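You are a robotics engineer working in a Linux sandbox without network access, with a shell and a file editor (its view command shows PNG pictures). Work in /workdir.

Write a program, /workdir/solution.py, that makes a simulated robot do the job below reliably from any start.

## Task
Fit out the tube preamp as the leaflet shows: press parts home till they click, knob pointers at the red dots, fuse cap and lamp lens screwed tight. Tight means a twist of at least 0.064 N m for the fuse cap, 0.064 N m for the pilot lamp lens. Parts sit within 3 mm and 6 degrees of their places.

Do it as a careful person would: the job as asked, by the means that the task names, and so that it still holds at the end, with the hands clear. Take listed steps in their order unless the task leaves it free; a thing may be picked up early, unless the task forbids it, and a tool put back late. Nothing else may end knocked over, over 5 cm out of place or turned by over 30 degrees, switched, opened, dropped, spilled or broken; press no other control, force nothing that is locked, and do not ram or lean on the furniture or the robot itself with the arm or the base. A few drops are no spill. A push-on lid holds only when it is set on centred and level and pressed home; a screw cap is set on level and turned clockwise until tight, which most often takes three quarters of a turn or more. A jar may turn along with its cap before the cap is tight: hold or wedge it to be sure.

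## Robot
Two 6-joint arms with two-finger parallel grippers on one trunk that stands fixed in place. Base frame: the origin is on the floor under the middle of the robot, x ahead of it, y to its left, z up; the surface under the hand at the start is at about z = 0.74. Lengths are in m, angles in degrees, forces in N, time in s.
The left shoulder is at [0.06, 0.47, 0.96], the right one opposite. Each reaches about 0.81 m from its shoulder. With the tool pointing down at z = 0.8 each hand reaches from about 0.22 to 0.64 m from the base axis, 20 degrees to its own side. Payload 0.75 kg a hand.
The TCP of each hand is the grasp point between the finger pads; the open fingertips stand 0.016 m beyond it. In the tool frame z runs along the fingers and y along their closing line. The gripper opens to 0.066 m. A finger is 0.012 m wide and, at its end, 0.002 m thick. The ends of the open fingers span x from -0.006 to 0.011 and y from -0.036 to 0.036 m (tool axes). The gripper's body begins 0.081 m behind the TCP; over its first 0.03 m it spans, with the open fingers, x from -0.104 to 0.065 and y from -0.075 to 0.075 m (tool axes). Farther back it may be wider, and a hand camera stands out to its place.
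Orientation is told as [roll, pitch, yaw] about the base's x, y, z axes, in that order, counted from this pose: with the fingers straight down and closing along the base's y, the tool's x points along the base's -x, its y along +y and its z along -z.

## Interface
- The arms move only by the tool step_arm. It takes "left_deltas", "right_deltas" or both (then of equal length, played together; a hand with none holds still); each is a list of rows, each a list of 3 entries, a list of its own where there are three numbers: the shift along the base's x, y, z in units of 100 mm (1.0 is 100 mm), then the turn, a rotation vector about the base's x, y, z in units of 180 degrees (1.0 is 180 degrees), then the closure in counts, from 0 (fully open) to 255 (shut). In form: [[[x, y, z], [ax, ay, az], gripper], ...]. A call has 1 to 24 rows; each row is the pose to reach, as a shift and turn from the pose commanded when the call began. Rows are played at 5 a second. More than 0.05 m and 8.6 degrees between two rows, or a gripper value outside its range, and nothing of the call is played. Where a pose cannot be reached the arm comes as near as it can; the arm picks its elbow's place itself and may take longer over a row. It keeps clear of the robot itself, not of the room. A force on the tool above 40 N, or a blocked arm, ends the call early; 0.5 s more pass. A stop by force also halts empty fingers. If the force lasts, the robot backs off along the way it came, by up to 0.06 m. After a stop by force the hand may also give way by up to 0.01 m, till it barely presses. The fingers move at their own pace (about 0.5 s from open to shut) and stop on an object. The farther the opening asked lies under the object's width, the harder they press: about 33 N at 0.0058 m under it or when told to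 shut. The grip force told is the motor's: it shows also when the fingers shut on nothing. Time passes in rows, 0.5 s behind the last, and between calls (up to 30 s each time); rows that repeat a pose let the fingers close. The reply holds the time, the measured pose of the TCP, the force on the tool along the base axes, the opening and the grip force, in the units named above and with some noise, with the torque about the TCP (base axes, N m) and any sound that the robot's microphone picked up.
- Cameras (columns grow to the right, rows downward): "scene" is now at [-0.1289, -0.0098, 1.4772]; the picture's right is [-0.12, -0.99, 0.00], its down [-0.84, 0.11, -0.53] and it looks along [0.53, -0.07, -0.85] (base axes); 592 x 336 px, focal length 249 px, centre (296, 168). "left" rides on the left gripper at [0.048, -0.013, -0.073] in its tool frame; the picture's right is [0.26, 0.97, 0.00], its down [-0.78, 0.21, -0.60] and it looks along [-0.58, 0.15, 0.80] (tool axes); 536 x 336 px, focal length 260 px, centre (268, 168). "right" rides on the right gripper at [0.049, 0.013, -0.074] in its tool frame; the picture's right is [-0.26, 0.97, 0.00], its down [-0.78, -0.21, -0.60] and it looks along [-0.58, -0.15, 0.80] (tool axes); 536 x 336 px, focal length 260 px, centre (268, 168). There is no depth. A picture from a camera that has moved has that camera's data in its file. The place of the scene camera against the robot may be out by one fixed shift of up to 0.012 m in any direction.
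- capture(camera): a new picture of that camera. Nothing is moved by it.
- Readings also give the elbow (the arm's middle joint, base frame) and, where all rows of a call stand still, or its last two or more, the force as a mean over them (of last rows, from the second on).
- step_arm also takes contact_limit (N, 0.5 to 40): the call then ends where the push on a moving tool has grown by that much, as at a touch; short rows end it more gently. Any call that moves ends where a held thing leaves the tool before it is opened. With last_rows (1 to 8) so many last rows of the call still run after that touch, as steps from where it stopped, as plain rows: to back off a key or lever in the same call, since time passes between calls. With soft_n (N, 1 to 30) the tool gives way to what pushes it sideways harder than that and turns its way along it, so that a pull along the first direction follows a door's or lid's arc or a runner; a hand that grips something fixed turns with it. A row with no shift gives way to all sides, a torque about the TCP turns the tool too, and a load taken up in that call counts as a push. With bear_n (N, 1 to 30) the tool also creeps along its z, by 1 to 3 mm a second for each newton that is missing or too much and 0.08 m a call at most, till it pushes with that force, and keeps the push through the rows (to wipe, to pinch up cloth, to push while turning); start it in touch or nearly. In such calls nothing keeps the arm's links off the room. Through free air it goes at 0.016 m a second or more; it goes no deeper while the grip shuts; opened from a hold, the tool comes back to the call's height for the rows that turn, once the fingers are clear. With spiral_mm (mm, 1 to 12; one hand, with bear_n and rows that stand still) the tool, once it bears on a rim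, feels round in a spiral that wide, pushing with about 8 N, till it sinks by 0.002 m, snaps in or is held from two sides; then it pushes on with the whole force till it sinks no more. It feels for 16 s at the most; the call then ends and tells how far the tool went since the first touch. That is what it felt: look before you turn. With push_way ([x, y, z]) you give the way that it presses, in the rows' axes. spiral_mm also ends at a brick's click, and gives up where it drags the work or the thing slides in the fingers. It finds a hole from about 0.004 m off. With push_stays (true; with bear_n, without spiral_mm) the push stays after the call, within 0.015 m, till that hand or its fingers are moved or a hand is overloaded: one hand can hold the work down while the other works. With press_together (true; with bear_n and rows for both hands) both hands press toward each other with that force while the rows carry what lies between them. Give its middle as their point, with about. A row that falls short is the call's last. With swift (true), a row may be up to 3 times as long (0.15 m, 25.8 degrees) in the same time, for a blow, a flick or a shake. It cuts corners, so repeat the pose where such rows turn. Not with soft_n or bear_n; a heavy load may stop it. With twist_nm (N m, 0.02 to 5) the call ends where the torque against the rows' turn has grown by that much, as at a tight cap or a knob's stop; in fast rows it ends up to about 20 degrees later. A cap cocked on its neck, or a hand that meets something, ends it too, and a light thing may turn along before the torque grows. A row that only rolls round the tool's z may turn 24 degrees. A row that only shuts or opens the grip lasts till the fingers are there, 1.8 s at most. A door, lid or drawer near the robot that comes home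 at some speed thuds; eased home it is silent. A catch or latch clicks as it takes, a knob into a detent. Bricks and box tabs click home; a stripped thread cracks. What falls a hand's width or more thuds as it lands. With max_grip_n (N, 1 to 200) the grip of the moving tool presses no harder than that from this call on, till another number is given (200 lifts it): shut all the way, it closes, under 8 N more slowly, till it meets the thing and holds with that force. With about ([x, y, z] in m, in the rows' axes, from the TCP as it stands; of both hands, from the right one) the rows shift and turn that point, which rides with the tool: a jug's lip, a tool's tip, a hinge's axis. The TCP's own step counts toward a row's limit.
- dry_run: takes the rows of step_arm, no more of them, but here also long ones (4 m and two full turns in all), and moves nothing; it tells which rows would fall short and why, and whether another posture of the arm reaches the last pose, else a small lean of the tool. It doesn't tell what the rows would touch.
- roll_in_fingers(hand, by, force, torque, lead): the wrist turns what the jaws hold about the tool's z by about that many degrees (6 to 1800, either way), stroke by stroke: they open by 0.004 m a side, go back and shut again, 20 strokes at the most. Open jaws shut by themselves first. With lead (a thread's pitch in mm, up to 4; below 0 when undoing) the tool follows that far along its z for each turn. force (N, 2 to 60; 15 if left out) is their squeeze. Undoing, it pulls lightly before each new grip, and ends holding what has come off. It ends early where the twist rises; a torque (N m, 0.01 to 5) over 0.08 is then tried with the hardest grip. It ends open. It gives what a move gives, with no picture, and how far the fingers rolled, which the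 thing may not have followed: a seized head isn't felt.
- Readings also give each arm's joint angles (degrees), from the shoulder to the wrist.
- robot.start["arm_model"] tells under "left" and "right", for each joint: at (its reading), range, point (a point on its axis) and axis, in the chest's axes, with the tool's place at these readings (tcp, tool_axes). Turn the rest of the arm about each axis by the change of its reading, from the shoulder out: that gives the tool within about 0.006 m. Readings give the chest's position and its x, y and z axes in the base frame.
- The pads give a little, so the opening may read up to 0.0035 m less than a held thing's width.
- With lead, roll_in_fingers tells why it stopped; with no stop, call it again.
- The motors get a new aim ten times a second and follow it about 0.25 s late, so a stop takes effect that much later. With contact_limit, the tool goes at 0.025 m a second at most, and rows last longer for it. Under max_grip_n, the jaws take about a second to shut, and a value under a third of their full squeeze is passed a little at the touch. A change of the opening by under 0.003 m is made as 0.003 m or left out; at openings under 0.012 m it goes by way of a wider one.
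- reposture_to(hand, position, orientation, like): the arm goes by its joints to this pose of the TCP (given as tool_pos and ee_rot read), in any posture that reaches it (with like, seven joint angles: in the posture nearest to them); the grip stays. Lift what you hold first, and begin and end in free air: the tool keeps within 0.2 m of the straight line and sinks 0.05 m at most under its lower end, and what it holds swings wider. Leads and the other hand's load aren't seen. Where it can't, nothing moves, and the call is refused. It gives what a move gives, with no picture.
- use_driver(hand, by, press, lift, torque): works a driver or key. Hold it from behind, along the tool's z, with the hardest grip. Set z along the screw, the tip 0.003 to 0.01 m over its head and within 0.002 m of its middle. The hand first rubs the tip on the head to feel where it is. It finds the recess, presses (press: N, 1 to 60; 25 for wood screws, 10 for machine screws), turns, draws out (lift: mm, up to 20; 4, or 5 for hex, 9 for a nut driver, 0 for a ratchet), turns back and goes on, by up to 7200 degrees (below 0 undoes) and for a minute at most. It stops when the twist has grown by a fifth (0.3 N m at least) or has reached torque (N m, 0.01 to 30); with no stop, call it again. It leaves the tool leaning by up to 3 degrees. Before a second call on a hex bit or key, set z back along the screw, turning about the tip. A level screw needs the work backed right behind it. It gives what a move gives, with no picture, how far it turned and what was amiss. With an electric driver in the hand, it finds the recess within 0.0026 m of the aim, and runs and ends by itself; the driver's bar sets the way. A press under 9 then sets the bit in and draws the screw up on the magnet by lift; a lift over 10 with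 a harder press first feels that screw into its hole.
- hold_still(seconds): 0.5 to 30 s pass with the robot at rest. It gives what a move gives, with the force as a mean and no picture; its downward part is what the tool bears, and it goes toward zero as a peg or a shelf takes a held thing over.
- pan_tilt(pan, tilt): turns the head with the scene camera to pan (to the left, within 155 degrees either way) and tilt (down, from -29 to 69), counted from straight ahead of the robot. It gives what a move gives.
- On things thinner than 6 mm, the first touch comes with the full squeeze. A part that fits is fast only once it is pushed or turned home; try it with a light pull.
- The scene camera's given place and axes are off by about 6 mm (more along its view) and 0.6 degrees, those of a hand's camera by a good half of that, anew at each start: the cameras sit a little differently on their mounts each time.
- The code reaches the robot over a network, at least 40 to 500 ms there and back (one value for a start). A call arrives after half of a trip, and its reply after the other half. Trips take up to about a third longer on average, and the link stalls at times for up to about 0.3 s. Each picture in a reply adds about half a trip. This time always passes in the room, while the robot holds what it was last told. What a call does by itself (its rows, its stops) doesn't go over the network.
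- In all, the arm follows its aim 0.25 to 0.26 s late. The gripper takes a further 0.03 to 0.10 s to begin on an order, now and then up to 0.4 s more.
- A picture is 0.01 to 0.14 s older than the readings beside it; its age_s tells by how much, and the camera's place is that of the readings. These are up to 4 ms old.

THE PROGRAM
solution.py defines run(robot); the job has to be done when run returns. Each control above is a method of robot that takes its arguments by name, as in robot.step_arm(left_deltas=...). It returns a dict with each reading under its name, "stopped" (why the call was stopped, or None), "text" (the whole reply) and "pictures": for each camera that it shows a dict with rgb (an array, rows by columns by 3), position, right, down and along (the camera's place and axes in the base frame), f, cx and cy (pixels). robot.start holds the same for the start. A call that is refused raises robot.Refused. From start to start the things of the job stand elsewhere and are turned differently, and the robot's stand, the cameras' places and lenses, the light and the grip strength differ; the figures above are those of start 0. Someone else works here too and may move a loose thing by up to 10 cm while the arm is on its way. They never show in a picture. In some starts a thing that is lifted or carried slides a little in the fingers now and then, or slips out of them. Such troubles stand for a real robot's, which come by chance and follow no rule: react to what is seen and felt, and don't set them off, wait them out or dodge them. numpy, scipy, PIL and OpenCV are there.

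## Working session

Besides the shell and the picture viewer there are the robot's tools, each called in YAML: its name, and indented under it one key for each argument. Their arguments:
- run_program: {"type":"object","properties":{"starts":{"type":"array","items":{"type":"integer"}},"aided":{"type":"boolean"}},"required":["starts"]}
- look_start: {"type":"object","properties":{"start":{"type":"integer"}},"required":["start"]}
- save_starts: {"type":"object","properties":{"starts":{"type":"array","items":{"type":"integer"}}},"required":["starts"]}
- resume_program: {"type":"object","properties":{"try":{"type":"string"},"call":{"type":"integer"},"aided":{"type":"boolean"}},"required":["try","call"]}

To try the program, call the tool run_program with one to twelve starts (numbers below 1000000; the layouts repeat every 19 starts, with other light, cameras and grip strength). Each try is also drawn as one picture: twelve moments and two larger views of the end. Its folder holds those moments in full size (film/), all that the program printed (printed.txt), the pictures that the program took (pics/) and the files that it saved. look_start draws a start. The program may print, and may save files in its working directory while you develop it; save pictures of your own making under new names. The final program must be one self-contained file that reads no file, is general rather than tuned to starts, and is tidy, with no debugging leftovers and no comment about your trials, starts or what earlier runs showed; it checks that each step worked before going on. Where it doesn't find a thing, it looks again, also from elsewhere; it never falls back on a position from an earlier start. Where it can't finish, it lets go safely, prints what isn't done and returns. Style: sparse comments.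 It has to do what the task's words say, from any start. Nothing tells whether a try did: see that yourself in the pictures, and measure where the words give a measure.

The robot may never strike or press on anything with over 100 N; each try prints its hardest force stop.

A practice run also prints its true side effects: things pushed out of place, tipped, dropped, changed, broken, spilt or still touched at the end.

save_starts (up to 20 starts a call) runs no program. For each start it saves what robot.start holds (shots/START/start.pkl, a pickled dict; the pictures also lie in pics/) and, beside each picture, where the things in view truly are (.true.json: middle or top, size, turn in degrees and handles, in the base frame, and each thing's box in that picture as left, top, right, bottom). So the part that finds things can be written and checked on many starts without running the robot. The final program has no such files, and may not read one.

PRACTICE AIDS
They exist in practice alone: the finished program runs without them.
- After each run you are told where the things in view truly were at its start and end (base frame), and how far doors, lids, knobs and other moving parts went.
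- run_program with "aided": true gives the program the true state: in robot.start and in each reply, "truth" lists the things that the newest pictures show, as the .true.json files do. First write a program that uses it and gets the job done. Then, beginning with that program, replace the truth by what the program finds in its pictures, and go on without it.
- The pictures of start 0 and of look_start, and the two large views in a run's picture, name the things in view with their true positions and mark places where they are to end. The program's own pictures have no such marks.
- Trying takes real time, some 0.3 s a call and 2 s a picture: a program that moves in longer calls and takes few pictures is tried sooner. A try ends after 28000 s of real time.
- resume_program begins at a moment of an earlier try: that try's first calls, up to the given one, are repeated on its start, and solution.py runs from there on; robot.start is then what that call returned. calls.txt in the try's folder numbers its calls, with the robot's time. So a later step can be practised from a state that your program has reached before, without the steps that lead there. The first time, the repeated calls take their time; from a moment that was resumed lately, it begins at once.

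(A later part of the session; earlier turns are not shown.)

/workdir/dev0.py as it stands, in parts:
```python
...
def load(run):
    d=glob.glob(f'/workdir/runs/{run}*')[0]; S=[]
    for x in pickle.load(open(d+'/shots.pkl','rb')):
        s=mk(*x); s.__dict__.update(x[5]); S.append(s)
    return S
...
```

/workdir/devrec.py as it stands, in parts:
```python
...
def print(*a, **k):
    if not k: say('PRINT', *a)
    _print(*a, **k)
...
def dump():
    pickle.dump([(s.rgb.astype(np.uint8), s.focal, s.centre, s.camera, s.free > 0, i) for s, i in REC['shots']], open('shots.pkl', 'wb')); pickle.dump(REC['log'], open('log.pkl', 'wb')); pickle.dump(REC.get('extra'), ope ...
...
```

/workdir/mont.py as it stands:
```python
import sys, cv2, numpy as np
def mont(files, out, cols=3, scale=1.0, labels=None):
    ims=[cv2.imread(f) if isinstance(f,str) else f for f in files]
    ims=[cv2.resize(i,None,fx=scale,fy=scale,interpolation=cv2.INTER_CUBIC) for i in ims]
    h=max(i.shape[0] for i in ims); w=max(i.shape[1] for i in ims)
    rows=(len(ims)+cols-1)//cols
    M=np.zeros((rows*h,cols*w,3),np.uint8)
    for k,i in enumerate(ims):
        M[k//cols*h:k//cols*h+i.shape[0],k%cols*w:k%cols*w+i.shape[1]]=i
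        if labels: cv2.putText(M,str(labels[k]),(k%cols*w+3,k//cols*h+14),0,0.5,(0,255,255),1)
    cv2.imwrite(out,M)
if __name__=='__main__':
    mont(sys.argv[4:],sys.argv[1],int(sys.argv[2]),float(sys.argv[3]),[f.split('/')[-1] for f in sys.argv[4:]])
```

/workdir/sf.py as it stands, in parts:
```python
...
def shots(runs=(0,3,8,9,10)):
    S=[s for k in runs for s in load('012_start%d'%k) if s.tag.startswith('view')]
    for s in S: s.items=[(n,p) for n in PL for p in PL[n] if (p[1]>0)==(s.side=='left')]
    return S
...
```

```bash
cd /workdir; cat dev0.py; cat sf.py; cat sf2.py; ls runs; ls -la runs/014_start2 runs/014_start5 | head -50; free -m
```

```text
import pickle,sys,json,glob,os
_f=sorted(glob.glob('/workdir/src/[a-y]_*.py'))
exec(compile(''.join(open(f).read() for f in _f),'all','exec'))
from mont import mont
from scipy.optimize import least_squares
np.set_printoptions(precision=2,suppress=True,linewidth=200)
def crop(sh,X,half,size=300,gamma=1,flip=True):
    """upright crop around point X; returns image and mapping"""
    c=sh.project(np.array(X,float)); u=sh.project(np.array(X)+UP*.002)-c
    d=norm(np.array(X)-sh.camera[:3,3]); k=size/2/(half*sh.focal/d)
    a=np.arctan2(u[0],-u[1]) if flip and norm(u)>.3 else 0
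    A=k*np.array([[np.cos(a),np.sin(a)],[-np.sin(a),np.cos(a)]]); M=np.c_[A,size/2-A@c]
    im=cv2.warpAffine((255*(sh.rgb/255)**gamma)[...,::-1],M,(size,size),flags=cv2.INTER_CUBIC).clip(0,255).astype(np.uint8)
    return np.ascontiguousarray(im),lambda uv: uv@A.T+M[:,2]
def dots(im,uv,col=(0,0,255),r=1):
    for p in uv.reshape(-1,2):
        if np.abs(p).max()<5000: cv2.circle(im,(int(p[0]*16),int(p[1]*16)),int(r*16),col,-1,cv2.LINE_AA,4)
def fit_rim(shots,x,y,z,r,halves='nf',reach=(3,2,1.5,1.2),minel=.35,fix=()):
    v=np.array([x,y,z,r],float)
    for R in reach:
        O=[]
        for sh in shots:
            if unit(sh.camera[:3,3]-v[:3]*MM)[2]<minel: continue
            own,uv,n=[a[0] for a in Shape([],[(0,v[3],halves)]).drawn(sh,pose(None,v[:3]*MM)[None])]
            s,g=nearest_edges(sh,uv,n,R); ok=g>10
            if ok.sum()>=3: O.append((sh,own[ok]/v[3],(uv+s[:,None,None]*n)[ok],n[ok]))
        v0=v.copy()
        f=lambda v: np.concatenate([((sh.project(o*v[3]+v[:3]*MM)-uv)*n).sum(-1).mean(1) for sh,o,uv,n in O]+[(v-v0)*[100*(i in fix) for i in range(4)]])
        s=least_squares(f,v,loss='cauchy',f_scale=.25); v=s.x
    return v,len(O),np.median(np.abs(s.fun)).round(2)
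def mk(rgb,f,c,cam,free,*a):
    s=Shot(dict(rgb=rgb,f=f,cx=c[0]+.5,cy=c[1]+.5),cam); s.free=np.float32(free); return s
def load(run):
    d=glob.glob(f'/workdir/runs/{run}*')[0]; S=[]
    for x in pickle.load(open(d+'/shots.pkl','rb')):
        s=mk(*x); s.__dict__.update(x[5]); S.append(s)
    return S
def bgr(s,mask=False): return np.ascontiguousarray((s.rgb+(mask*60*(1-s.free[...,None])*[0,0,1]))[...,::-1].clip(0,255)).astype(np.uint8)
from dev0 import *
PL=dict(rect=[(153,268,-43)],xfmr=[(90,305,-43),(90,230,-43)],tube=[(-40,300,-43),(-40,235,-43),(20,300,-43),(20,235,-43)],
 shield=[(150,-215,-50),(150,-275,-50),(88,-215,-50),(88,-275,-50)],gain=[(15,-215,-50),(-50,-215,-50)],level=[(15,-275,-50),(-50,-275,-50)],fuse=[(-50,-335,-50)],cap=[(15,-335,-50)],lens=[(88,-335,-50)],cup=[(-50,-335,-50)])
SH=dict(
rect=([(8,16,22,16),(26,14.3,64,14.3),(66,14.3,72,14),(72,14,78,10.5),(78,10.5,81.5,4)],[(7,16,'n'),(23,15.7,'n'),(67,14.3,'n')]),
xfmr=([(11,18,54,18),(54,18,58,15.5)],[(59,11.5,'nf'),(7.5,17,'n')]),
tube=([(10,10.2,42,10.2),(16,6.5,38,6.5),(43,10.2,48,9),(48,9,53,2.5),(53,1.5,58,1)],[(43,10.2,'n'),(48,9,'n'),(8,9.5,'n')]),
shield=([(12,12,60,12)],[(63,11,'nf'),(63,5,'nf'),(61,12,'n'),(0,12.5,'n')]),
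gain=([(4,13.7,18,12.7)],[(19,12.5,'nf'),(0,16,'n'),(2.5,15.7,'n')]),
level=([(4,11.9,18,11)],[(19,10.8,'nf'),(0,14,'n'),(2.5,13.7,'n')]),
fuse=([(15,3,26,3),(27,3.2,32,3.2)],[(32,3.1,'nf'),(26.5,3.2,'n')]),
cap=([(1,10.2,22,10.2)],[(24,9.5,'nf'),(0,10.2,'n')]),
lens=([(1,10,9,10),(11,8.7,15,8),(15,8,19,5.5)],[(0,10,'n'),(10,8.8,'n'),(15,8,'f')]),
cup=([(1,9,12,9)],[(13,9,'nf'),(0,9,'n')]))
def shots(runs=(0,3,8,9,10)):
    S=[s for k in runs for s in load('012_start%d'%k) if s.tag.startswith('view')]
    for s in S: s.items=[(n,p) for n in PL for p in PL[n] if (p[1]>0)==(s.side=='left')]
    return S
def close():
    S=[]
    for run,seq in (('011_start2',[('rect',0),('xfmr',1),('xfmr',0),('tube',3),('tube',1),('tube',2)]),('010_start2',[('rect',0),('xfmr',1),('tube',3),('shield',3)]),('011_start5',[None,('gain',1),('fuse',0),('cap',0),('lens',0)]),('010_start5',[('fuse',0),('lens',0),('cap',0),None]),('009_start2',None),('009_start5',None)):
        if seq is None: continue
        A=[s for s in load(run) if s.tag.endswith(':at')]
        for s,it in zip(A,seq):
            if it: s.items=[(it[0],PL[it[0]][it[1]])]+[('cup',PL['cup'][0])]*(it[0]=='fuse'); S.append(s)
    return S
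def overlay(s,n,p,SH,size=260,cam=None):
    h=max(w[2] for w in SH[n][0]); h=max([h]+[r[0] for r in SH[n][1]]); X=(np.array(p)+[0,0,h/2])*MM
    im,m=crop(s,X,max(h*.65,22)*MM,size,.7); dots(im,m(Shape(*SH[n]).drawn(s,pose(None,np.array(p)*MM)[None])[1]),r=.9); return im
if __name__=='__main__':
    C=close(); ims=[]
    for n in PL:
        c=[(s,p) for s in C for m,p in s.items if m==n][:1]
        V=[s for s in shots((8,)) if s.tag in('view7','view4','view6')]
        for s in V:
            for m,p in s.items:
                if m==n and s.shows(s.project(np.array(p)*MM+[0,0,.02])[None],25)[0]: c.append((s,p))
        ims+=[overlay(s,n,p,SH,300) for s,p in (c*2)[:2]]
    mont(ims,'v/a.png',6,1)
from sf import *
SH.update(
rect=([(8,15.8,26,15.8),(30,14.2,66,14.2),(70,14.3,75,13.3),(75,13.3,80,9),(80,9,82,4)],[(7,15.3,'n'),(27,15.5,'n'),(70,14.2,'n')]),
xfmr=([(13,17.6,54,17.6),(54,17.6,58,15.5)],[(59,11.3,'nf'),(7.3,15.3,'n')]),
tube=([(12,10.2,43,10.2),(17,7,38,7),(45,10.2,49,8.7),(49,8.7,53.5,2.5),(54,1.5,58,1)],[(45,10.2,'n'),(49,8.7,'n'),(8,9,'n')]),
shield=([(14,12,60,12)],[(63,10.8,'nf'),(63,5,'nf'),(61,12,'n'),(0,12.3,'n')]),
gain=([(4,13.7,18,13.5)],[(18.5,13.3,'nf'),(0,15.7,'n')]),
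level=([(4,11.8,18,11.6)],[(18.5,11.4,'nf'),(0,13.7,'n')]),
lens=([(1,10,9,10),(12,8.7,16,7.8),(16,7.8,20,4.5)],[(0,10,'n'),(11,8.8,'n'),(17,7,'f')]),
cup=([(1,8.8,10,8.8)],[(11,8.8,'nf'),(0,8.8,'n')]))
S=shots()+close()
for s in S: s.cam0=s.camera.copy()
def flat(sh): return np.r_[np.ravel(sh[0]),np.ravel([r[:2] for r in sh[1]])].astype(float)
def unflat(v,sh):
    k=4*len(sh[0]); return ([tuple(w) for w in v[:k].reshape(-1,4)],[(z,r,o[2]) for (z,r),o in zip(v[k:].reshape(-1,2),sh[1])])
def counts(sh):
    c=[2*max(1,round(np.hypot(w[2]-w[0],w[3]-w[1])/7)) for w in sh[0]]+[4*len(r[2]) for r in sh[1]]; return np.repeat(np.arange(len(c)),c)
def occluded(s,p,X):
    o=np.zeros(len(X),bool); c=s.camera[:3,3]
    for n,q in s.items:
        if q==p: continue
        h=dict(rect=82,xfmr=59,tube=58,shield=63).get(n,22); r=dict(rect=17,xfmr=19).get(n,13); q=np.array(q)*MM
        t=np.linspace(0,.5,40)[:,None,None]; Y=X+t*(c-X); o|=((norm(Y[...,:2]-q[:2])<r*MM)&(Y[...,2]<q[2]+h*MM)).any(0)
    return o
for it,reach in enumerate((5,4,3,2,2,1.5,1.5,1.5)):
    OB={n:[] for n in SH}; stat={n:[] for n in SH}
    for s in S:
        for rep in range(2):
            O=[]
            for n,p in s.items:
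                own,uv,nr=[a[0] for a in Shape(*SH[n]).drawn(s,pose(None,np.array(p)*MM)[None])]; X=own+np.array(p)*MM
                o,g=nearest_edges(s,uv,nr,reach*(1.6 if s.tag.endswith('at') else 1)); vis=s.shows(uv).all(1)&~occluded(s,p,X.mean(1)); w=g/(g+15)*vis
                O.append((n,p,X,uv+o[:,None,None]*nr,nr,w,vis,o,g))
            if rep: break
            X,uv,nr,w=[np.concatenate([o[i] for o in O]) for i in (2,3,4,5)]
            v,_=adjust(lambda v:((s.project(X,s.cam0@screw(v))-uv)*nr).sum(2).mean(1)*w/.5,np.repeat([1.2*MM,.3*DEG],3),unscrew(inv(s.cam0)@s.camera)); s.camera=s.cam0@screw(v)
        for n,p,X,uv,nr,w,vis,o,g in O:
            if vis.sum()>4: OB[n].append((s,p,uv,nr,w)); stat[n].append(np.where(vis,(np.abs(o)<.7)&(g>10),np.nan))
    for n in SH:
        v0=flat(SH[n]); sh=SH[n]; idx=counts(sh)
        eyes=np.array([s.camera[:3,3]-np.array(p)*MM for s,p,*_ in OB[n]]); Rs=np.array([o[0].camera[:3,:3] for o in OB[n]]); F=np.array([o[0].focal for o in OB[n]]); Cc=np.array([o[0].centre for o in OB[n]])
        UV,NR,W=[np.array([o[i] for o in OB[n]]) for i in (2,3,4)]
        dbt=np.r_[np.tile([.001,1,.001,1],len(sh[0])),np.tile([1,1],len(sh[1]))]
        def f(d):
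            own,_=Shape(*unflat(v0+d,sh)).lines(eyes)
            if own.shape[1]!=UV.shape[1]: return np.zeros(W.size)
            Y=(own-eyes[:,None,None])@Rs[:,None]; uv=Y[...,:2]/Y[...,2:]*F[:,None,None,None]+Cc[:,None,None]
            return (((uv-UV)*NR).sum(-1).mean(-1)*W/.4).ravel()
        if it>0:
            d,_=adjust(f,dbt*.3,rounds=3); new=unflat(v0+d,sh)
            if len(counts(new))==len(idx): SH[n]=new
        if it==7:
            st=np.nanmean(stat[n],0); print(n,len(OB[n]),[tuple(np.round(w,1).tolist()) for w in SH[n][0]],[(round(float(z),1),round(float(r),1),h) for z,r,h in SH[n][1]],'hit',np.array([np.nanmean(st[idx==k]) for k in range(idx.max()+1)]))
D=np.array([np.r_[(s.camera-s.cam0)[:3,3]/MM,rotvec(s.camera@inv(s.cam0))/DEG] for s in S]); print(D.mean(0),D.std(0))
pickle.dump((SH,[s.camera for s in S]),open('SH.pkl','wb'))
002_start4
003_start2
004_start2
005_start2
005_start5
005_start6
006_start7
007_start7
008_start2
008_start5
009_start2
009_start5
010_start2
010_start5
011_start2
011_start5
012_start0
012_start10
012_start3
012_start8
012_start9
013_start2
013_start5
014_start2
014_start5
runs/014_start2:
total 225144
drwxr-xr-x  4 agent agent      4096 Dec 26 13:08 .
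drwxr-xr-x 27 agent agent      4096 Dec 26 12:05 ..
-rw-r--r--  1 agent agent     23203 Jan  1  1970 calls.txt
-rw-r--r--  1 agent agent         4 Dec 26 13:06 extra.pkl
drwxr-xr-x  2 agent agent      4096 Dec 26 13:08 film
-rw-r--r--  1 agent agent   1701712 Jan  1  1970 film.png
-rw-r--r--  1 agent agent    686901 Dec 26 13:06 log.pkl
-rw-r--r--  1 agent agent     24269 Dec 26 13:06 log.txt
drwxr-xr-x  2 agent agent     20480 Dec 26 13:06 pics
-rw-r--r--  1 agent agent      2704 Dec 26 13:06 printed.txt
-rw-r--r--  1 agent agent 227979479 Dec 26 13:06 shots.pkl
-rw-r--r--  1 agent agent     67547 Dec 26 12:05 solution.py

runs/014_start5:
total 1692
drwxr-xr-x  4 agent agent    4096 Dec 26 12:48 .
drwxr-xr-x 27 agent agent    4096 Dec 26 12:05 ..
-rw-r--r--  1 agent agent   12365 Jan  1  1970 calls.txt
drwxr-xr-x  2 agent agent    4096 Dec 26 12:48 film
-rw-r--r--  1 agent agent 1593569 Jan  1  1970 film.png
-rw-r--r--  1 agent agent   12259 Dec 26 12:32 log.txt
drwxr-xr-x  2 agent agent   20480 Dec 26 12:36 pics
-rw-r--r--  1 agent agent     450 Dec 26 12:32 printed.txt
-rw-r--r--  1 agent agent   67547 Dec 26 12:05 solution.py
               total        used        free      shared  buff/cache   available
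Mem:            3984         349        3378          13         477        3634
Swap:              0           0           0
```

```bash
cd /workdir; cut -c1-200 runs/014_start5/log.txt | head -150
```

```text
 105 rectifier RECTIFIER: move left [149 271   6] h-50 t32 [ 59 -19  50] h-50 t32
 109 rectifier RECTIFIER:pre locate 0.48 0.63 [ 1.6 -1.4  0.0] yaw 0 | err [ 0.8 -1.5  0.0] yaw 0 tilt 0
 114 rectifier RECTIFIER:at locate 0.42 0.77 [-1.4  1.4  0.0] yaw 0 | err [-0.6 -0.1  0.0] yaw 0 tilt 0
 114 rectifier RECTIFIER:at grasp error [ 1.6 -1.7  0.7]
 121 rectifier RECTIFIER:at locate 0.44 0.69 [-0.0  0.0  0.0] yaw 0 | err [-0.6 -0.0  0.0] yaw 0 tilt 0
 121 rectifier RECTIFIER:at grasp error [-0.2  0.4  0.4]
 123 rectifier RECTIFIER:at width 28.2
 129 rectifier RECTIFIER:high load 0.47 0.81 moved [ 0.7 -0.1  0.6  0.2 -1.6 -0.0] bias [0.0 0.0 0.0] | err [ 0.2  1.0 -0.1] yaw 0 tilt 0
 133 rectifier RECTIFIER:hover load 0.50 0.81 moved [ 0.0 -0.0  0.0 -0.0 -0.0 -0.0] bias [0.0 0.0 0.0] | err [-0.6  0.6 -0.6] yaw 0 tilt 2
 133 rectifier RECTIFIER:hover hover error [ 0.5  0.6  0.4  0.1 -0.2  0.3]
 152 rectifier RECTIFIER:down    >> the left tool went since the first touch: [0.0011, -0.0007, -0.0018]
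 152 rectifier RECTIFIER:down load 0.49 0.55 moved [-0.5 -0.0  0.2  0.3  1.4  0.0] bias [0.0 0.0 0.0] | err [-0.1 -0.2 -1.4] yaw -2 tilt 3
 152 rectifier RECTIFIER:down entered [ 1.9 -2.6 -1.4] F [ 8.3 -8.4 13.6]
 158 rectifier RECTIFIER:high load 0.45 0.71 moved [-0.5  0.1 -0.5  0.2  0.2 -0.0] bias [0.0 0.0 0.0] | err [-0.2 -0.2 -0.8] yaw -3 tilt 1
 164 rectifier RECTIFIER:hover load 0.48 0.68 moved [-0.1 -0.0  0.1 -0.1  0.3  0.0] bias [0.0 0.0 0.0] | err [-0.1 -1.1 -1.2] yaw -2 tilt 1
 164 rectifier RECTIFIER:hover hover error [-0.3  1.2 -2.2  0.4  0.3  0.3]
 169 rectifier RECTIFIER:hover load 0.50 0.73 moved [ 0.0  0.0 -0.0 -0.1 -0.0 -0.0] bias [0.0 0.0 0.0] | err [ 0.0 -0.7 -0.4] yaw -3 tilt 0
 169 rectifier RECTIFIER:hover hover error [ 0.1  0.3 -1.4  0.0 -0.1 -0.0]
 188 rectifier RECTIFIER:down    >> the left tool went since the first touch: [-0.0021, 0.0014, -0.0017]
 188 rectifier RECTIFIER:down load 0.45 0.68 moved [-0.0  0.1 -1.5  0.1 -0.4  0.0] bias [0.0 0.0 0.0] | err [-0.8  0.2 -1.1] yaw -4 tilt 3
 188 rectifier RECTIFIER:down entered [-0.2 -0.3 -1.0] F [-10.5   7.4  12.1]
 196 rectifier RECTIFIER:after inspect 0.49 0.74 [-0.5  0.3  2.5  0.0 -0.0  0.0] | err [-0.6  0.3  1.5] yaw -4 tilt 0
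 207 rectifier RECTIFIER:press push 8 [-1.7  0.3 -8.1] [ 2.7 -1.5 13.5]
 209 rectifier RECTIFIER:press push 16 [-2.3  1.6 -8.4] [ 12.9 -11.0  25.3]
 210 rectifier RECTIFIER:press push 23 [-2.7  2.1 -9.0] [12.2 -9.4 33.0]
 212 rectifier RECTIFIER:press    >> stopped in row 3 (left hand): the force on the tool passed its limit at 40 N (the readings are from after the stop);=
 212 rectifier RECTIFIER:press push 29 [-3.4  3.0 -5.8] [-18.0  13.9  -1.6]
 215 transformer INPUT2: move left [ 87 306  -4] h-30 t20 [60 51 40] h-30 t20
 219 transformer INPUT2:pre locate 0.58 0.74 [0.2 0.0 0.0] yaw 0 | err [-0.4 -0.1  0.5] yaw 0 tilt 0
 227 transformer INPUT2:at locate 0.63 0.89 [-0.6 -0.1  0.0] yaw 0 | err [-1.1 -0.2  0.5] yaw 0 tilt 0
 227 transformer INPUT2:at grasp error [ 0.5  0.1 -1.7]
 229 transformer INPUT2:at width 34.8
 235 transformer INPUT2:high load 0.39 0.58 moved [-2.0  0.3  1.4  0.2 -1.1 -0.0] bias [0.0 0.0 0.0] | err [ 1.5 -0.4 -0.0] yaw 0 tilt 1
 239 transformer INPUT2:hover load 0.41 0.58 moved [-0.1  0.0  0.1  0.0  0.2 -0.0] bias [0.0 0.0 0.0] | err [ 2.1 -0.4 -0.4] yaw 0 tilt 1
 239 transformer INPUT2:hover hover error [-0.1  0.7 -4.9  0.0  0.3  0.4]
 257 transformer INPUT2:down    >> the left tool went since the first touch: [-0.0028, 0.001, -0.0082]
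 257 transformer INPUT2:down load 0.42 0.65 moved [ 0.2  0.0 -3.4 -0.1 -8.3  0.0] bias [0.0 0.0 0.0] | err [ 0.6 -0.9 -1.1] yaw -2 tilt 10
 257 transformer INPUT2:down entered [ 1.9 -1.2  1.8] F [-10.3   7.2   7.3]
 264 transformer INPUT2:after inspect 0.60 0.81 [-0.9 -0.1  1.4  0.3  0.4  0.0] | err [-0.7 -0.3 -0.1] yaw -5 tilt 0
 274 transformer INPUT2:press push 8 [ 0.3 -0.7  0.8] [-10.7   9.1   9.4]
 275 transformer INPUT2:press    >> heard: snap
 275 transformer INPUT2:press push 16 [ 0.4 -0.6 -0.5] [13.8 -9.5 21.8]
 278 transformer INPUT1: move left [ 89 231  -4] h-40 t8 [ 61 116  40] h-40 t8
 282 transformer INPUT1:pre locate 0.51 0.70 [ 0.3 -0.4  0.0] yaw 0 | err [-0.4 -0.4  0.5] yaw 0 tilt 0
 292 transformer INPUT1:at locate 0.46 0.72 [ 0.1 -0.0  0.0] yaw 0 | err [-0.3 -0.4  0.5] yaw 0 tilt 0
 292 transformer INPUT1:at grasp error [ 0.9 -1.3  0.5]
 293 transformer INPUT1:at width 34.8
 298 transformer INPUT1:high load 0.39 0.75 moved [ 0.3  0.1  0.3  0.2 -0.3 -0.0] bias [0.0 0.0 0.0] | err [ 0.6 -0.4 -0.1] yaw 0 tilt 1
 302 transformer INPUT1:hover load 0.42 0.69 moved [-0.1  0.0  0.1  0.1 -0.2  0.0] bias [0.0 0.0 0.0] | err [ 0.7 -0.4  0.9] yaw 0 tilt 1
 302 transformer INPUT1:hover hover error [-0.3 -0.5 -1.6 -0.1  0.0 -0.3]
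 320 transformer INPUT1:down    >> the left tool went since the first touch: [-0.0013, 0.001, -0.001]
 320 transformer INPUT1:down load 0.43 0.67 moved [ 0.2 -0.0 -0.9  0.2  0.4 -0.0] bias [0.0 0.0 0.0] | err [0.2 0.5 0.1] yaw 2 tilt 2
 320 transformer INPUT1:down entered [-0.4  0.0  0.6] F [-14.1   7.4   8.5]
 327 transformer INPUT1:after inspect 0.55 0.70 [-0.1  0.1  1.7  0.5  0.7  0.0] | err [ 0.2 -0.2  0.2] yaw 2 tilt 0
 330 transformer INPUT1:press    >> stopped in row 3 (left hand): the held thing left the tool;=
 330 transformer INPUT1:press PRINT INPUT 1: the arm met something on its way
 348 transformer INPUT1: move left [ 61 116  40] h-40 t8 [ 61 116  40] h-40 t8
 352 transformer INPUT1:pre locate 0.56 0.63 [ 0.1 -0.5 -1.0] yaw 0 | err [ 0.1 -0.5 -2.5] yaw 7 tilt 0
 361 transformer INPUT1:at locate 0.41 0.48 [-0.2  0.1  0.0] yaw 0 | err [-0.1 -0.4 -2.5] yaw 7 tilt 0
 361 transformer INPUT1:at grasp error [ 0.8  0.2 -0.5]
 363 transformer INPUT1:at width 34.8
 367 transformer INPUT1:high load 0.39 0.67 moved [-2.3  0.4 -3.8 -0.0  0.3  0.0] bias [0.0 0.0 0.0] | err [ 1.4 -0.9 -0.9] yaw 6 tilt 0
 371 transformer INPUT1:hover load 0.40 0.65 moved [ 0.2 -0.1 -0.3  0.0  0.9  0.0] bias [0.0 0.0 0.0] | err [ 0.4 -0.7 -0.1] yaw 7 tilt 1
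 371 transformer INPUT1:hover hover error [-1.0  0.7 -4.6  0.9  0.9  0.2]
 376 transformer INPUT1:hover load 0.40 0.69 moved [ 0.0  0.0 -0.3  0.0  0.8  0.0] bias [0.0 0.0 0.0] | err [ 0.1 -0.5 -0.3] yaw 7 tilt 0
 376 transformer INPUT1:hover hover error [-0.3  0.9 -4.8  0.8  0.7  0.3]
 394 transformer INPUT1:down    >> the left tool went since the first touch: [-0.0008, -0.0003, -0.0009]
 394 transformer INPUT1:down load 0.44 0.71 moved [-0.9  0.1 -0.7  0.4  0.8  0.0] bias [0.0 0.0 0.0] | err [ 1.0 -0.4 -0.9] yaw 8 tilt 1
 394 transformer INPUT1:down entered [ 0.4 -1.3  0.6] F [18.0 -5.7  8.0]
 401 transformer INPUT1:after inspect 0.10 0.26 [-0.4  0.2 -1.2  0.2 -0.8  0.0] 
 417 transformer INPUT1:press push 8 [ -9.1   5.3 -40.9] [-8.5  5.8  1.4]
 418 transformer INPUT1:press push 16 [-13.1   7.5 -53.2] [-7.3  4.5 14.9]
 420 transformer INPUT1:press push 23 [-13.2   7.5 -53.6] [-15.9   9.5  26.8]
 421 transformer INPUT1:press    >> stopped in row 3 (left hand): the force on the tool passed its limit at 42 N (the readings are from after the stop);=
 421 transformer INPUT1:press push 29 [-13.2   7.6 -52.8] [ 7.0 -4.3  4.8]
 425 tube V4:           move left [-42 301  -8] h-20 t16 [  0 -20  36] h-44 t16
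 431 tube V4:pre        locate 0.49 0.82 [-0.3  0.0  0.0] yaw 0 | err [-0.6 -0.1  0.0] yaw 0 tilt 0
 437 tube V4:at         locate 0.42 0.88 [-0.1 -0.1  0.0] yaw 0 | err [-0.7 -0.2  0.0] yaw 0 tilt 0
 437 tube V4:at         grasp error [ 0.3 -0.3  0.9]
 439 tube V4:at         width 19.4
 446 tube V4:high       load 0.35 0.40 moved [ -1.1   0.6   2.2  -0.1 -17.8   0.0] bias [0.0 0.0 0.0] | err [ 2.9 -2.6 -0.7] yaw -24 tilt 1
 446 tube V4:hover      PRINT V4: a place is out of reach for the left arm
 465 tube V4:           move left [-42 236  -8] h-20 t16 [  0 -20  36] h-44 t16
 469 tube V4:pre        locate 0.50 0.85 [-0.3  0.1  0.0] yaw 0 | err [-0.5 -0.0  0.0] yaw 0 tilt 0
 478 tube V4:at         locate 0.42 0.88 [-0.3  0.0  0.0] yaw 0 | err [-0.9 -0.0  0.0] yaw 0 tilt 0
 478 tube V4:at         grasp error [ 0.3 -0.3 -0.9]
 479 tube V4:at         width 19.2
 488 tube V4:high       load 0.33 0.55 moved [ -4.3  -0.1   0.1  -0.0 -11.1   0.0] bias [0.0 0.0 0.0] | err [ 3.8 -3.7  2.0] yaw -24 tilt 1
 488 tube V4:hover      PRINT V4: a place is out of reach for the left arm
 507 tube V4:           move left [ 17 300  -8] h-10 t16 [  0 -20  36] h-44 t16
 511 tube V4:pre        locate 0.49 0.85 [ 0.4 -0.3  0.0] yaw 0 | err [-0.0 -0.4  0.0] yaw 0 tilt 0
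 517 tube V4:at         locate 0.45 0.88 [-1.0  0.3  0.0] yaw 0 | err [-1.0 -0.1  0.0] yaw 0 tilt 0
 517 tube V4:at         grasp error [ 0.3 -0.6  0.9]
 518 tube V4:at         width 19.4
 527 tube V4:high       load 0.33 0.50 moved [  0.8  -0.1   1.5   0.2 -10.1  -0.0] bias [0.0 0.0 0.0] | err [ 0.9 -1.0 -1.8] yaw -34 tilt 1
 527 tube V4:hover      PRINT V4: a place is out of reach for the left arm
 546 tube V4:           move left [ 17 236  -8] h-20 t16 [  0 -20  36] h-44 t16
 550 tube V4:pre        locate 0.48 0.79 [ 0.3 -0.3  0.0] yaw 0 | err [-0.5 -0.4  0.0] yaw 0 tilt 0
 558 tube V4:at         locate 0.43 0.88 [-0.1  0.4  0.0] yaw 0 | err [-0.6 -0.0  0.0] yaw 0 tilt 0
 558 tube V4:at         grasp error [ 0.2 -0.7 -0.0]
 560 tube V4:at         width 19.2
 569 tube V4:high       load 0.34 0.71 moved [ 2.2  0.2 -0.6  0.3 -9.1 -0.0] bias [0.0 0.0 0.0] | err [-0.8  1.5  0.3] yaw -24 tilt 0
 569 tube V4:hover      PRINT V4: a place is out of reach for the left arm
 588 tube V4:           move left [  1 -23  65] h-50 t20 [  0 -20  36] h-44 t20
 593 tube V4:pre        locate 0.35 0.48 [ -0.2  -3.4 -30.7] yaw -24 | err [-12.0   5.1  -3.4] yaw -8 tilt 29
 593 tube V4:           move left [  2 -22  59] h-30 t20 [  0 -20  36] h-44 t20
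 597 tube V4:pre        locate 0.29 0.52 [  2.3 -10.4 -24.6] yaw -34 | err [-7.8 -0.5 -3.4] yaw -8 tilt 29
 597 tube V4:           move left [  6 -26  61] h-30 t24 [  0 -19  35] h-54 t24
 600 tube V4:pre        locate 0.26 0.29 [-11.1  -2.3 -26.4] yaw -23 | err [-17.3   4.0  -3.5] yaw -8 tilt 29
 600 tube V4:pre        PRINT V4: a small tube is no longer where it was
 617 tube V4:           move left [ -1 -26  34] h-40 t28 [  0 -19  35] h-54 t28
 623 tube V4:pre        locate 0.30 0.45 [17.3 -3.8  0.0] yaw -24 | err [ 5.3  1.3 -3.4] yaw -8 tilt 29
 623 tube V4:pre        PRINT GAVE UP no small tube could be fitted at V4
 628 tube V3:           relay right [  2 -35  33] h20 t36 [-187  -54  -29] h58 t36
 632 tube V3:pre        locate 0.27 0.33 [ 1.7 -5.8  0.0] yaw -34 | err [-6.1 -6.3 -3.4] yaw -8 tilt 29
 632 tube V3:           PRINT GAVE UP a small tube stands where no hand can take it
 637 tube V2:           move left [ 17 -30  34] h-30 t24 [-1 80 35] h-37 t24
 642 tube V2:pre        locate 0.31 0.45 [  1.5 -10.0   0.0] yaw -24 | err [-11.2   3.3  18.6] yaw 5 tilt 90 | err [ 6.8 -8.7 -3.4] yaw -8 tilt 29
 642 tube V2:           move left [ 18 -40  34] h-40 t28 [-1 80 35] h-37 t28
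 646 tube V2:pre        locate 0.33 0.52 [-0.8 -0.1  0.0] yaw -24 | err [-12.1   3.1  18.6] yaw 5 tilt 90 | err [ 5.9 -8.9 -3.4] yaw -8 tilt 29
 651 tube V2:at         locate 0.29 0.65 [-7.9 10.1  0.0] yaw -24 | err [-2.0  1.2 -3.4] yaw -8 tilt 29
 651 tube V2:at         grasp error [ 8.1 -9.9 -0.0]
 661 tube V2:at         locate 0.32 0.67 [-6.0  7.8  0.0] yaw -24 | err [-12.0   4.0   4.6] yaw -14 tilt 70
 661 tube V2:at         grasp error [ 5.1 -6.5 -7.4]
 665 tube V2:at         locate 0.25 0.54 [-6.7 10.0  0.0] yaw -24 | err [-10.7   4.9   9.6] yaw -37 tilt 85
 665 tube V2:at         grasp error [ 6.9 -9.5 -2.7]
 667 tube V2:           move left [ -2 -13  35] h-40 t16 [ 0 79 36] h-37 t16
 671 tube V2:pre        locate 0.27 0.42 [-0.4  1.4  0.0] yaw -24 | err [-10.2   5.4  10.6] yaw -36 tilt 90
 677 tube V2:at         locate 0.28 0.40 [  0.7 -16.6   0.0] yaw -24 | err [ -9.5 -11.2  10.6] yaw -36 tilt 90
 677 tube V2:at         grasp error [-1.0 17.1 -1.9]
 686 tube V2:at         locate 0.26 0.52 [-5.4  9.2  0.0] yaw -24 
 686 tube V2:at         grasp error [ 5.3 -9.1 -3.3]
 694 tube V2:at         locate 0.25 0.43 [-0.0 -0.6  0.0] yaw -24 
 694 tube V2:at         PRINT V2: a small tube is no longer where it was
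 873 tube V2:           PRINT GAVE UP no small tube could be fitted at V2
```

```bash
cd /workdir; ls runs/014_start2/pics | head -8; ls runs/014_start2/pics | wc -l; head -12 runs/014_start2/calls.txt; cat > t2.py <<'E'
from dev0 import *
A=pickle.load(open('runs/014_start2/shots.pkl','rb'))
keep=[]
for k,x in enumerate(A):
    i=x[5]
    if i['tag'] in('at','high','hover','down','after','press','pre') and i['t']<900: print(k,int(i['t']),i['step'],i['tag'],i['side'],end=' ; ')
E
python3 t2.py
```

```text
000_left.json
000_left.png
000_right.json
000_right.png
000_scene.json
000_scene.png
005_left.json
005_left.png
634
1 1.6 s reposture_to
2 3.5 s reposture_to
3 8.3 s step_arm
4 8.3 s capture
5 12.3 s step_arm
6 12.4 s capture
7 15.1 s step_arm
8 15.2 s capture
9 18.6 s step_arm
10 18.7 s capture
11 24.3 s step_arm
12 25.3 s step_arm
20 103 rectifier RECTIFIER pre left ; 21 108 rectifier RECTIFIER at left ; 22 116 rectifier RECTIFIER at left ; 23 123 rectifier RECTIFIER high left ; 24 127 rectifier RECTIFIER hover left ; 25 131 rectifier RECTIFIER hover left ; 26 150 rectifier RECTIFIER down left ; 27 155 rectifier RECTIFIER high left ; 28 159 rectifier RECTIFIER hover left ; 29 178 rectifier RECTIFIER down left ; 30 184 rectifier RECTIFIER after left ; 31 188 rectifier RECTIFIER press left ; 32 208 transformer INPUT2 pre left ; 33 215 transformer INPUT2 at left ; 34 222 transformer INPUT2 high left ; 35 225 transformer INPUT2 hover left ; 36 242 transformer INPUT2 down left ; 37 247 transformer INPUT2 high left ; 38 253 transformer INPUT2 hover left ; 39 268 transformer INPUT2 down left ; 40 273 transformer INPUT2 after left ; 41 277 transformer INPUT1 pre left ; 42 284 transformer INPUT1 at left ; 43 290 transformer INPUT1 high left ; 44 294 transformer INPUT1 hover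 left ; 45 312 transformer INPUT1 down left ; 46 318 transformer INPUT1 after left ; 47 322 transformer INPUT1 press left ; 48 338 tube V4 pre left ; 49 344 tube V4 at left ; 50 350 tube V4 at left ; 51 358 tube V4 at left ; 52 363 tube V4 pre left ; 53 368 tube V4 at left ; 54 374 tube V4 at left ; 55 383 tube V4 high left ; 56 389 tube V4 hover left ; 57 398 tube V4 hover left ; 58 401 tube V4 hover left ; 59 405 tube V4 hover left ; 60 408 tube V4 hover left ; 61 412 tube V4 pre left ; 62 417 tube V4 at left ; 63 423 tube V4 at left ; 64 429 tube V4 at left ; 65 438 tube V4 high left ; 66 446 tube V4 hover left ; 67 451 tube V4 hover left ; 68 459 tube V4 hover left ; 69 462 tube V4 hover left ; 70 467 tube V4 hover left ; 71 469 tube V4 hover left ; 72 473 tube V4 pre left ; 73 481 tube V4 at left ; 74 489 tube V4 at left ; 75 496 tube V4 at left ; 76 501 tube V4 pre left ; 77 506 tube V4 at left ; 78 516 tube V4 high left ; 79 523 tube V4 hover left ; 80 526 tube V4 hover left ; 81 530 tube V4 hover left ; 82 533 tube V4 hover left ; 83 537 tube V4 pre left ; 84 544 tube V4 at left ; 85 553 tube V4 at left ; 86 561 tube V4 at left ; 87 572 tube V4 high left ; 88 577 tube V4 hover left ; 89 585 tube V4 hover left ; 90 593 tube V4 hover left ; 91 601 tube V4 hover left ; 92 608 tube V4 hover left ; 93 611 tube V4 hover left ; 94 616 tube V4 hover left ; 95 619 tube V4 hover left ; 96 624 tube V4 pre left ; 97 628 tube V3 pre left ; 98 632 tube V3 pre left ; 99 636 tube V3 pre left ; 100 639 tube V3 pre left ; 101 650 tube V3 at left ; 102 660 tube V3 at left ; 103 666 tube V3 at left ; 104 671 tube V3 at left ; 105 674 tube V3 at left ; 106 679 tube V3 at left ; 107 682 tube V3 at left ; 108 686 tube V3 pre left ; 109 692 tube V3 pre left ; 110 695 tube V3 pre left ;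 111 699 tube V3 pre left ; 112 702 tube V3 pre left ; 113 707 tube V3 pre left ; 114 713 tube V3 pre left ; 115 716 tube V3 pre left ; 116 720 tube V3 pre left ; 117 723 tube V3 pre left ; 
```

```bash
cd /workdir; cat > t2.py <<'E'
from dev0 import *
A=pickle.load(open('runs/014_start2/shots.pkl','rb'))
P=sorted(glob.glob('runs/014_start2/pics/*.png'),key=lambda p:int(os.path.basename(p).split('_')[0]))[3:]
print(len(A),len(P))
print(np.abs(cv2.imread(P[63])[...,::-1].astype(int)-A[63][0]).max())
ims=[A[k][0][...,::-1] for k in (21,24,33,35,63,64,65,66,30)]
mont(ims,'v/a.png',3,1)
E
python3 t2.py
```

```text
314 314
0
```

View /workdir/v/a.png

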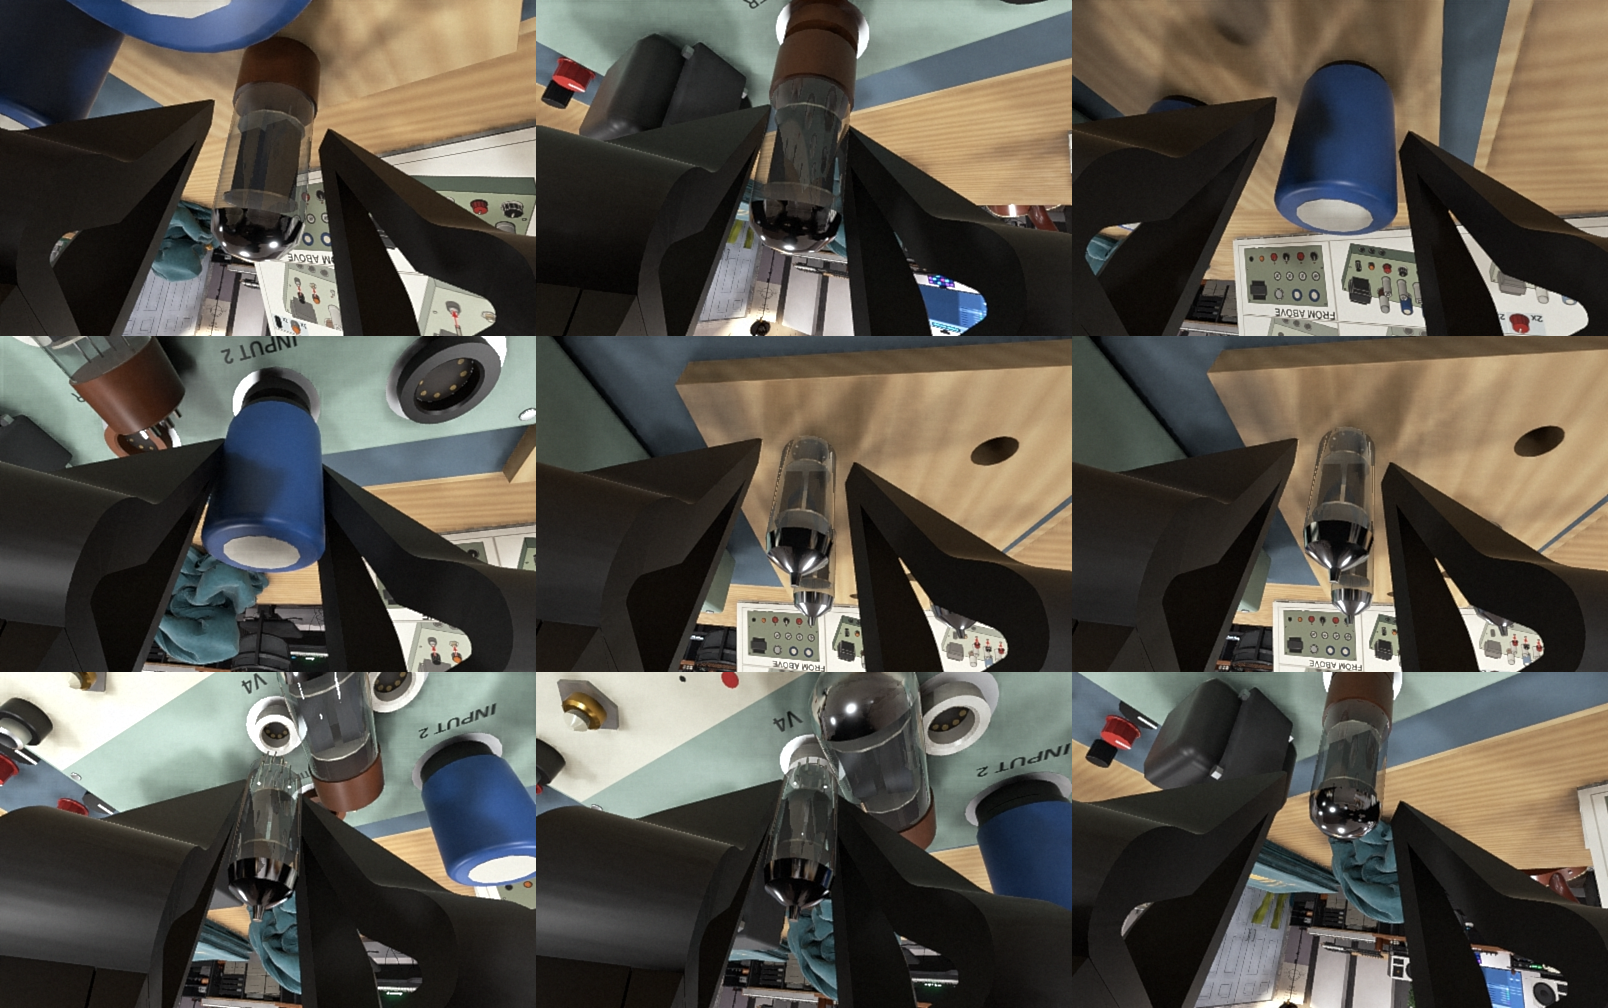

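```bash
cd /workdir; cat > t2.py <<'E'
from dev0 import *
P=sorted(glob.glob('runs/014_start2/pics/*.png'),key=lambda p:int(os.path.basename(p).split('_')[0]))[3:]
A=pickle.load(open('runs/014_start2/shots.pkl','rb'))
pickle.dump([(None,x[1],x[2],x[3],np.packbits(x[4]),x[5]) for x in A],open('runs/014_start2/meta.pkl','wb'))
del A
for r in ('010_start2','010_start5','011_start2','011_start5','009_start2','009_start5'):
    S=load(r); print(r,[k for k in S[-1].__dict__ if k not in('rgb',)][6:]); print(' '.join('%d:%s'%(k,s.tag) for k,s in enumerate(S) if ':' in s.tag))
print(S[-1].truth[:3])
E
python3 t2.py; rm runs/014_start2/shots.pkl; du -sh runs
```

```text
010_start2 ['true', 'tag', 'side', 'model', 'tool', 'width', 't', 'chassis', 'truth']
12:rect:pre 13:rect:pre 14:rect:at 15:rect:shut 16:rect:lift 17:rect:high 18:rect:high 19:rect:hover 20:rect:hover 21:rect:down 22:rect:down 23:rect:pushed 24:rect:pushed 25:rect:after 26:rect:after 27:xfmr:pre 28:xfmr:pre 29:xfmr:at 30:xfmr:shut 31:xfmr:lift 32:xfmr:high 33:xfmr:high 34:xfmr:hover 35:xfmr:hover 36:xfmr:down 37:xfmr:down 38:xfmr:pushed 39:xfmr:pushed 40:xfmr:after 41:xfmr:after 42:tube:pre 43:tube:pre 44:tube:at 45:tube:shut 46:tube:lift 47:tube:high 48:tube:high 49:tube:hover 50:tube:hover 51:tube:down 52:tube:down 53:tube:pushed 54:tube:pushed 55:tube:after 56:tube:after 57:shield:pre 58:shield:pre 59:shield:at 60:shield:shut 61:shield:lift 62:shield:high 63:shield:high 64:shield:hover 65:shield:hover 66:shield:down 67:shield:down 68:shield:pushed 69:shield:pushed 70:shield:after 71:shield:after
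010_start5 ['true', 'tag', 'side', 'model', 'tool', 'width', 't', 'chassis', 'truth']
12:fuse:pre 13:fuse:pre 14:fuse:at 15:fuse:shut 16:fuse:lift 17:fuse:high 18:fuse:high 19:fuse:hover 20:fuse:hover 21:fuse:down 22:fuse:down 23:fuse:pushed 24:fuse:pushed 25:fuse:after 26:fuse:after 27:lens:pre 28:lens:pre 29:lens:at 30:lens:shut 31:lens:lift 32:lens:high 33:lens:high 34:lens:hover 35:lens:hover 36:lens:down 37:lens:down 38:lens:pushed 39:lens:pushed 40:lens:rolled 41:lens:rolled 42:lens:rolled 43:lens:rolled 44:lens:rolled 45:lens:rolled 46:lens:rolled 47:lens:rolled 48:lens:after 49:lens:after 50:cap:pre 51:cap:pre 52:cap:at 53:cap:shut 54:cap:lift 55:cap:high 56:cap:high 57:cap:hover 58:cap:hover 59:cap:down 60:cap:down 61:cap:pushed 62:cap:pushed 63:cap:rolled 64:cap:rolled 65:cap:rolled 66:cap:rolled 67:cap:rolled 68:cap:rolled 69:cap:rolled 70:cap:rolled 71:cap:after 72:cap:after 73:knob:pre 74:knob:pre 75:knob:at 76:knob:shut 77:knob:lift 78:knob:high 79:knob:high 80:knob:hover 81:knob:hover 82:knob:down 83:knob:down 84:knob:pushed 85:knob:pushed 86:knob:after 87:knob:after
011_start2 ['true', 'tag', 'side', 'model', 'tool', 'width', 't', 'chassis', 'truth']
12:rect:pre 13:rect:pre 14:rect:at 15:rect:shut 16:rect:lift 17:rect:high 18:rect:hover 19:rect:down 20:rect:after 21:xfmr:pre 22:xfmr:pre 23:xfmr:at 24:xfmr:shut 25:xfmr:lift 26:xfmr:high 27:xfmr:hover 28:xfmr:down 29:xfmr:after 30:xfmr:pre 31:xfmr:pre 32:xfmr:at 33:xfmr:shut 34:xfmr:lift 35:xfmr:high 36:xfmr:hover 37:xfmr:down 38:xfmr:after 39:tube:pre 40:tube:pre 41:tube:at 42:tube:shut 43:tube:lift 44:tube:high 45:tube:hover 46:tube:down 47:tube:after 48:tube:pre 49:tube:pre 50:tube:at 51:tube:shut 52:tube:lift 53:tube:high 54:tube:hover 55:tube:down 56:tube:after 57:tube:pre 58:tube:pre 59:tube:at 60:tube:shut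 61:tube:lift 62:tube:high 63:tube:hover 64:tube:down 65:tube:after
011_start5 ['true', 'tag', 'side', 'model', 'tool', 'width', 't', 'chassis', 'truth']
13:knob:pre 14:knob:pre 15:knob:at 16:knob:shut 17:knob:lift 18:knob:pre 19:knob:pre 20:knob:at 21:knob:shut 22:knob:lift 23:knob:high 24:knob:hover 25:knob:down 26:knob:after 27:fuse:pre 28:fuse:pre 29:fuse:at 30:fuse:shut 31:fuse:lift 32:fuse:high 33:fuse:hover 34:fuse:down 35:fuse:after 36:cap:pre 37:cap:pre 38:cap:at 39:cap:shut 40:cap:lift 41:cap:high 42:cap:hover 43:cap:down 44:cap:pushed 45:cap:pushed 46:cap:rolled 47:cap:rolled 48:cap:rolled 49:cap:rolled 50:cap:rolled 51:cap:rolled 52:cap:rolled 53:cap:rolled 54:cap:rolled 55:cap:rolled 56:cap:rolled 57:cap:rolled 58:cap:rolled 59:cap:after 60:lens:pre 61:lens:pre 62:lens:at 63:lens:shut 64:lens:lift 65:lens:high 66:lens:hover 67:lens:down 68:lens:pushed 69:lens:pushed 70:lens:rolled 71:lens:rolled 72:lens:rolled 73:lens:rolled 74:lens:rolled 75:lens:rolled 76:lens:rolled 77:lens:rolled 78:lens:rolled 79:lens:rolled 80:lens:rolled 81:lens:rolled 82:lens:rolled 83:lens:after
009_start2 ['tag', 'side', 'model', 'tool', 'width', 't', 'chassis', 'truth']
12:rect:pre 13:rect:pre 14:rect:at 15:rect:shut 16:rect:lift 17:rect:show 18:rect:show 19:rect:hover 20:rect:hover 21:rect:down 22:rect:down 23:rect:pushed 24:rect:pushed 25:rect:after 26:rect:after 27:xfmr:pre 28:xfmr:pre 29:xfmr:at 30:xfmr:shut 31:xfmr:lift 32:xfmr:show 33:xfmr:show 34:xfmr:hover 35:xfmr:hover 36:xfmr:down 37:xfmr:down 38:xfmr:pushed 39:xfmr:pushed 40:xfmr:after 41:xfmr:after 42:tube:pre 43:tube:pre 44:tube:at 45:tube:shut 46:tube:lift 47:tube:show 48:tube:show 49:tube:hover 50:tube:hover 51:tube:down 52:tube:down 53:tube:pushed 54:tube:pushed 55:tube:after 56:tube:after 57:shield:pre 58:shield:pre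 59:shield:at 60:shield:shut 61:shield:lift 62:shield:show 63:shield:show 64:shield:hover 65:shield:hover 66:shield:down 67:shield:down 68:shield:pushed 69:shield:pushed 70:shield:after 71:shield:after
009_start5 ['tag', 'side', 'model', 'tool', 'width', 't', 'chassis', 'truth']
12:knob:pre 13:knob:pre 14:knob:at 15:knob:shut 16:knob:lift 17:knob:show 18:knob:show 19:knob:hover 20:knob:hover 21:knob:down 22:knob:down 23:knob:pushed 24:knob:pushed 25:knob:after 26:knob:after 27:fuse:pre 28:fuse:pre 29:fuse:at 30:fuse:shut 31:fuse:lift 32:fuse:show 33:fuse:show 34:fuse:hover 35:fuse:hover 36:fuse:down 37:fuse:down 38:fuse:pushed 39:fuse:pushed 40:fuse:after 41:fuse:after 42:cap:pre 43:cap:pre 44:cap:at 45:cap:shut 46:cap:lift 47:cap:show 48:cap:show 49:cap:hover 50:cap:hover 51:cap:down 52:cap:down 53:cap:pushed 54:cap:pushed 55:cap:rolled 56:cap:rolled 57:cap:rolled 58:cap:after 59:cap:after 60:lens:pre 61:lens:pre 62:lens:at 63:lens:shut 64:lens:lift 65:lens:show 66:lens:show 67:lens:hover 68:lens:hover 69:lens:down 70:lens:down 71:lens:pushed 72:lens:pushed 73:lens:rolled 74:lens:rolled 75:lens:rolled 76:lens:after 77:lens:after
[{'name': 'preamp chassis', 'centre': [0.529, 0.05, 0.808], 'size': [0.32, 0.19, 0.112], 'yaw': -90.0, 'tilt': 0, 'foot_top_z': [0.752, 0.864]}, {'name': 'ceramic fuse', 'centre': [0.471, -0.081, 0.818], 'size': [0.006, 0.006, 0.032], 'yaw': -98.0, 'tilt': 0, 'foot_top_z': [0.802, 0.834]}, {'name': 'small vacuum tube', 'centre': [0.489, 0.35, 0.788], 'size': [0.021, 0.021, 0.058], 'yaw': -90.0, 'tilt': 0, 'foot_top_z': [0.759, 0.817]}]
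1000M	runs
```

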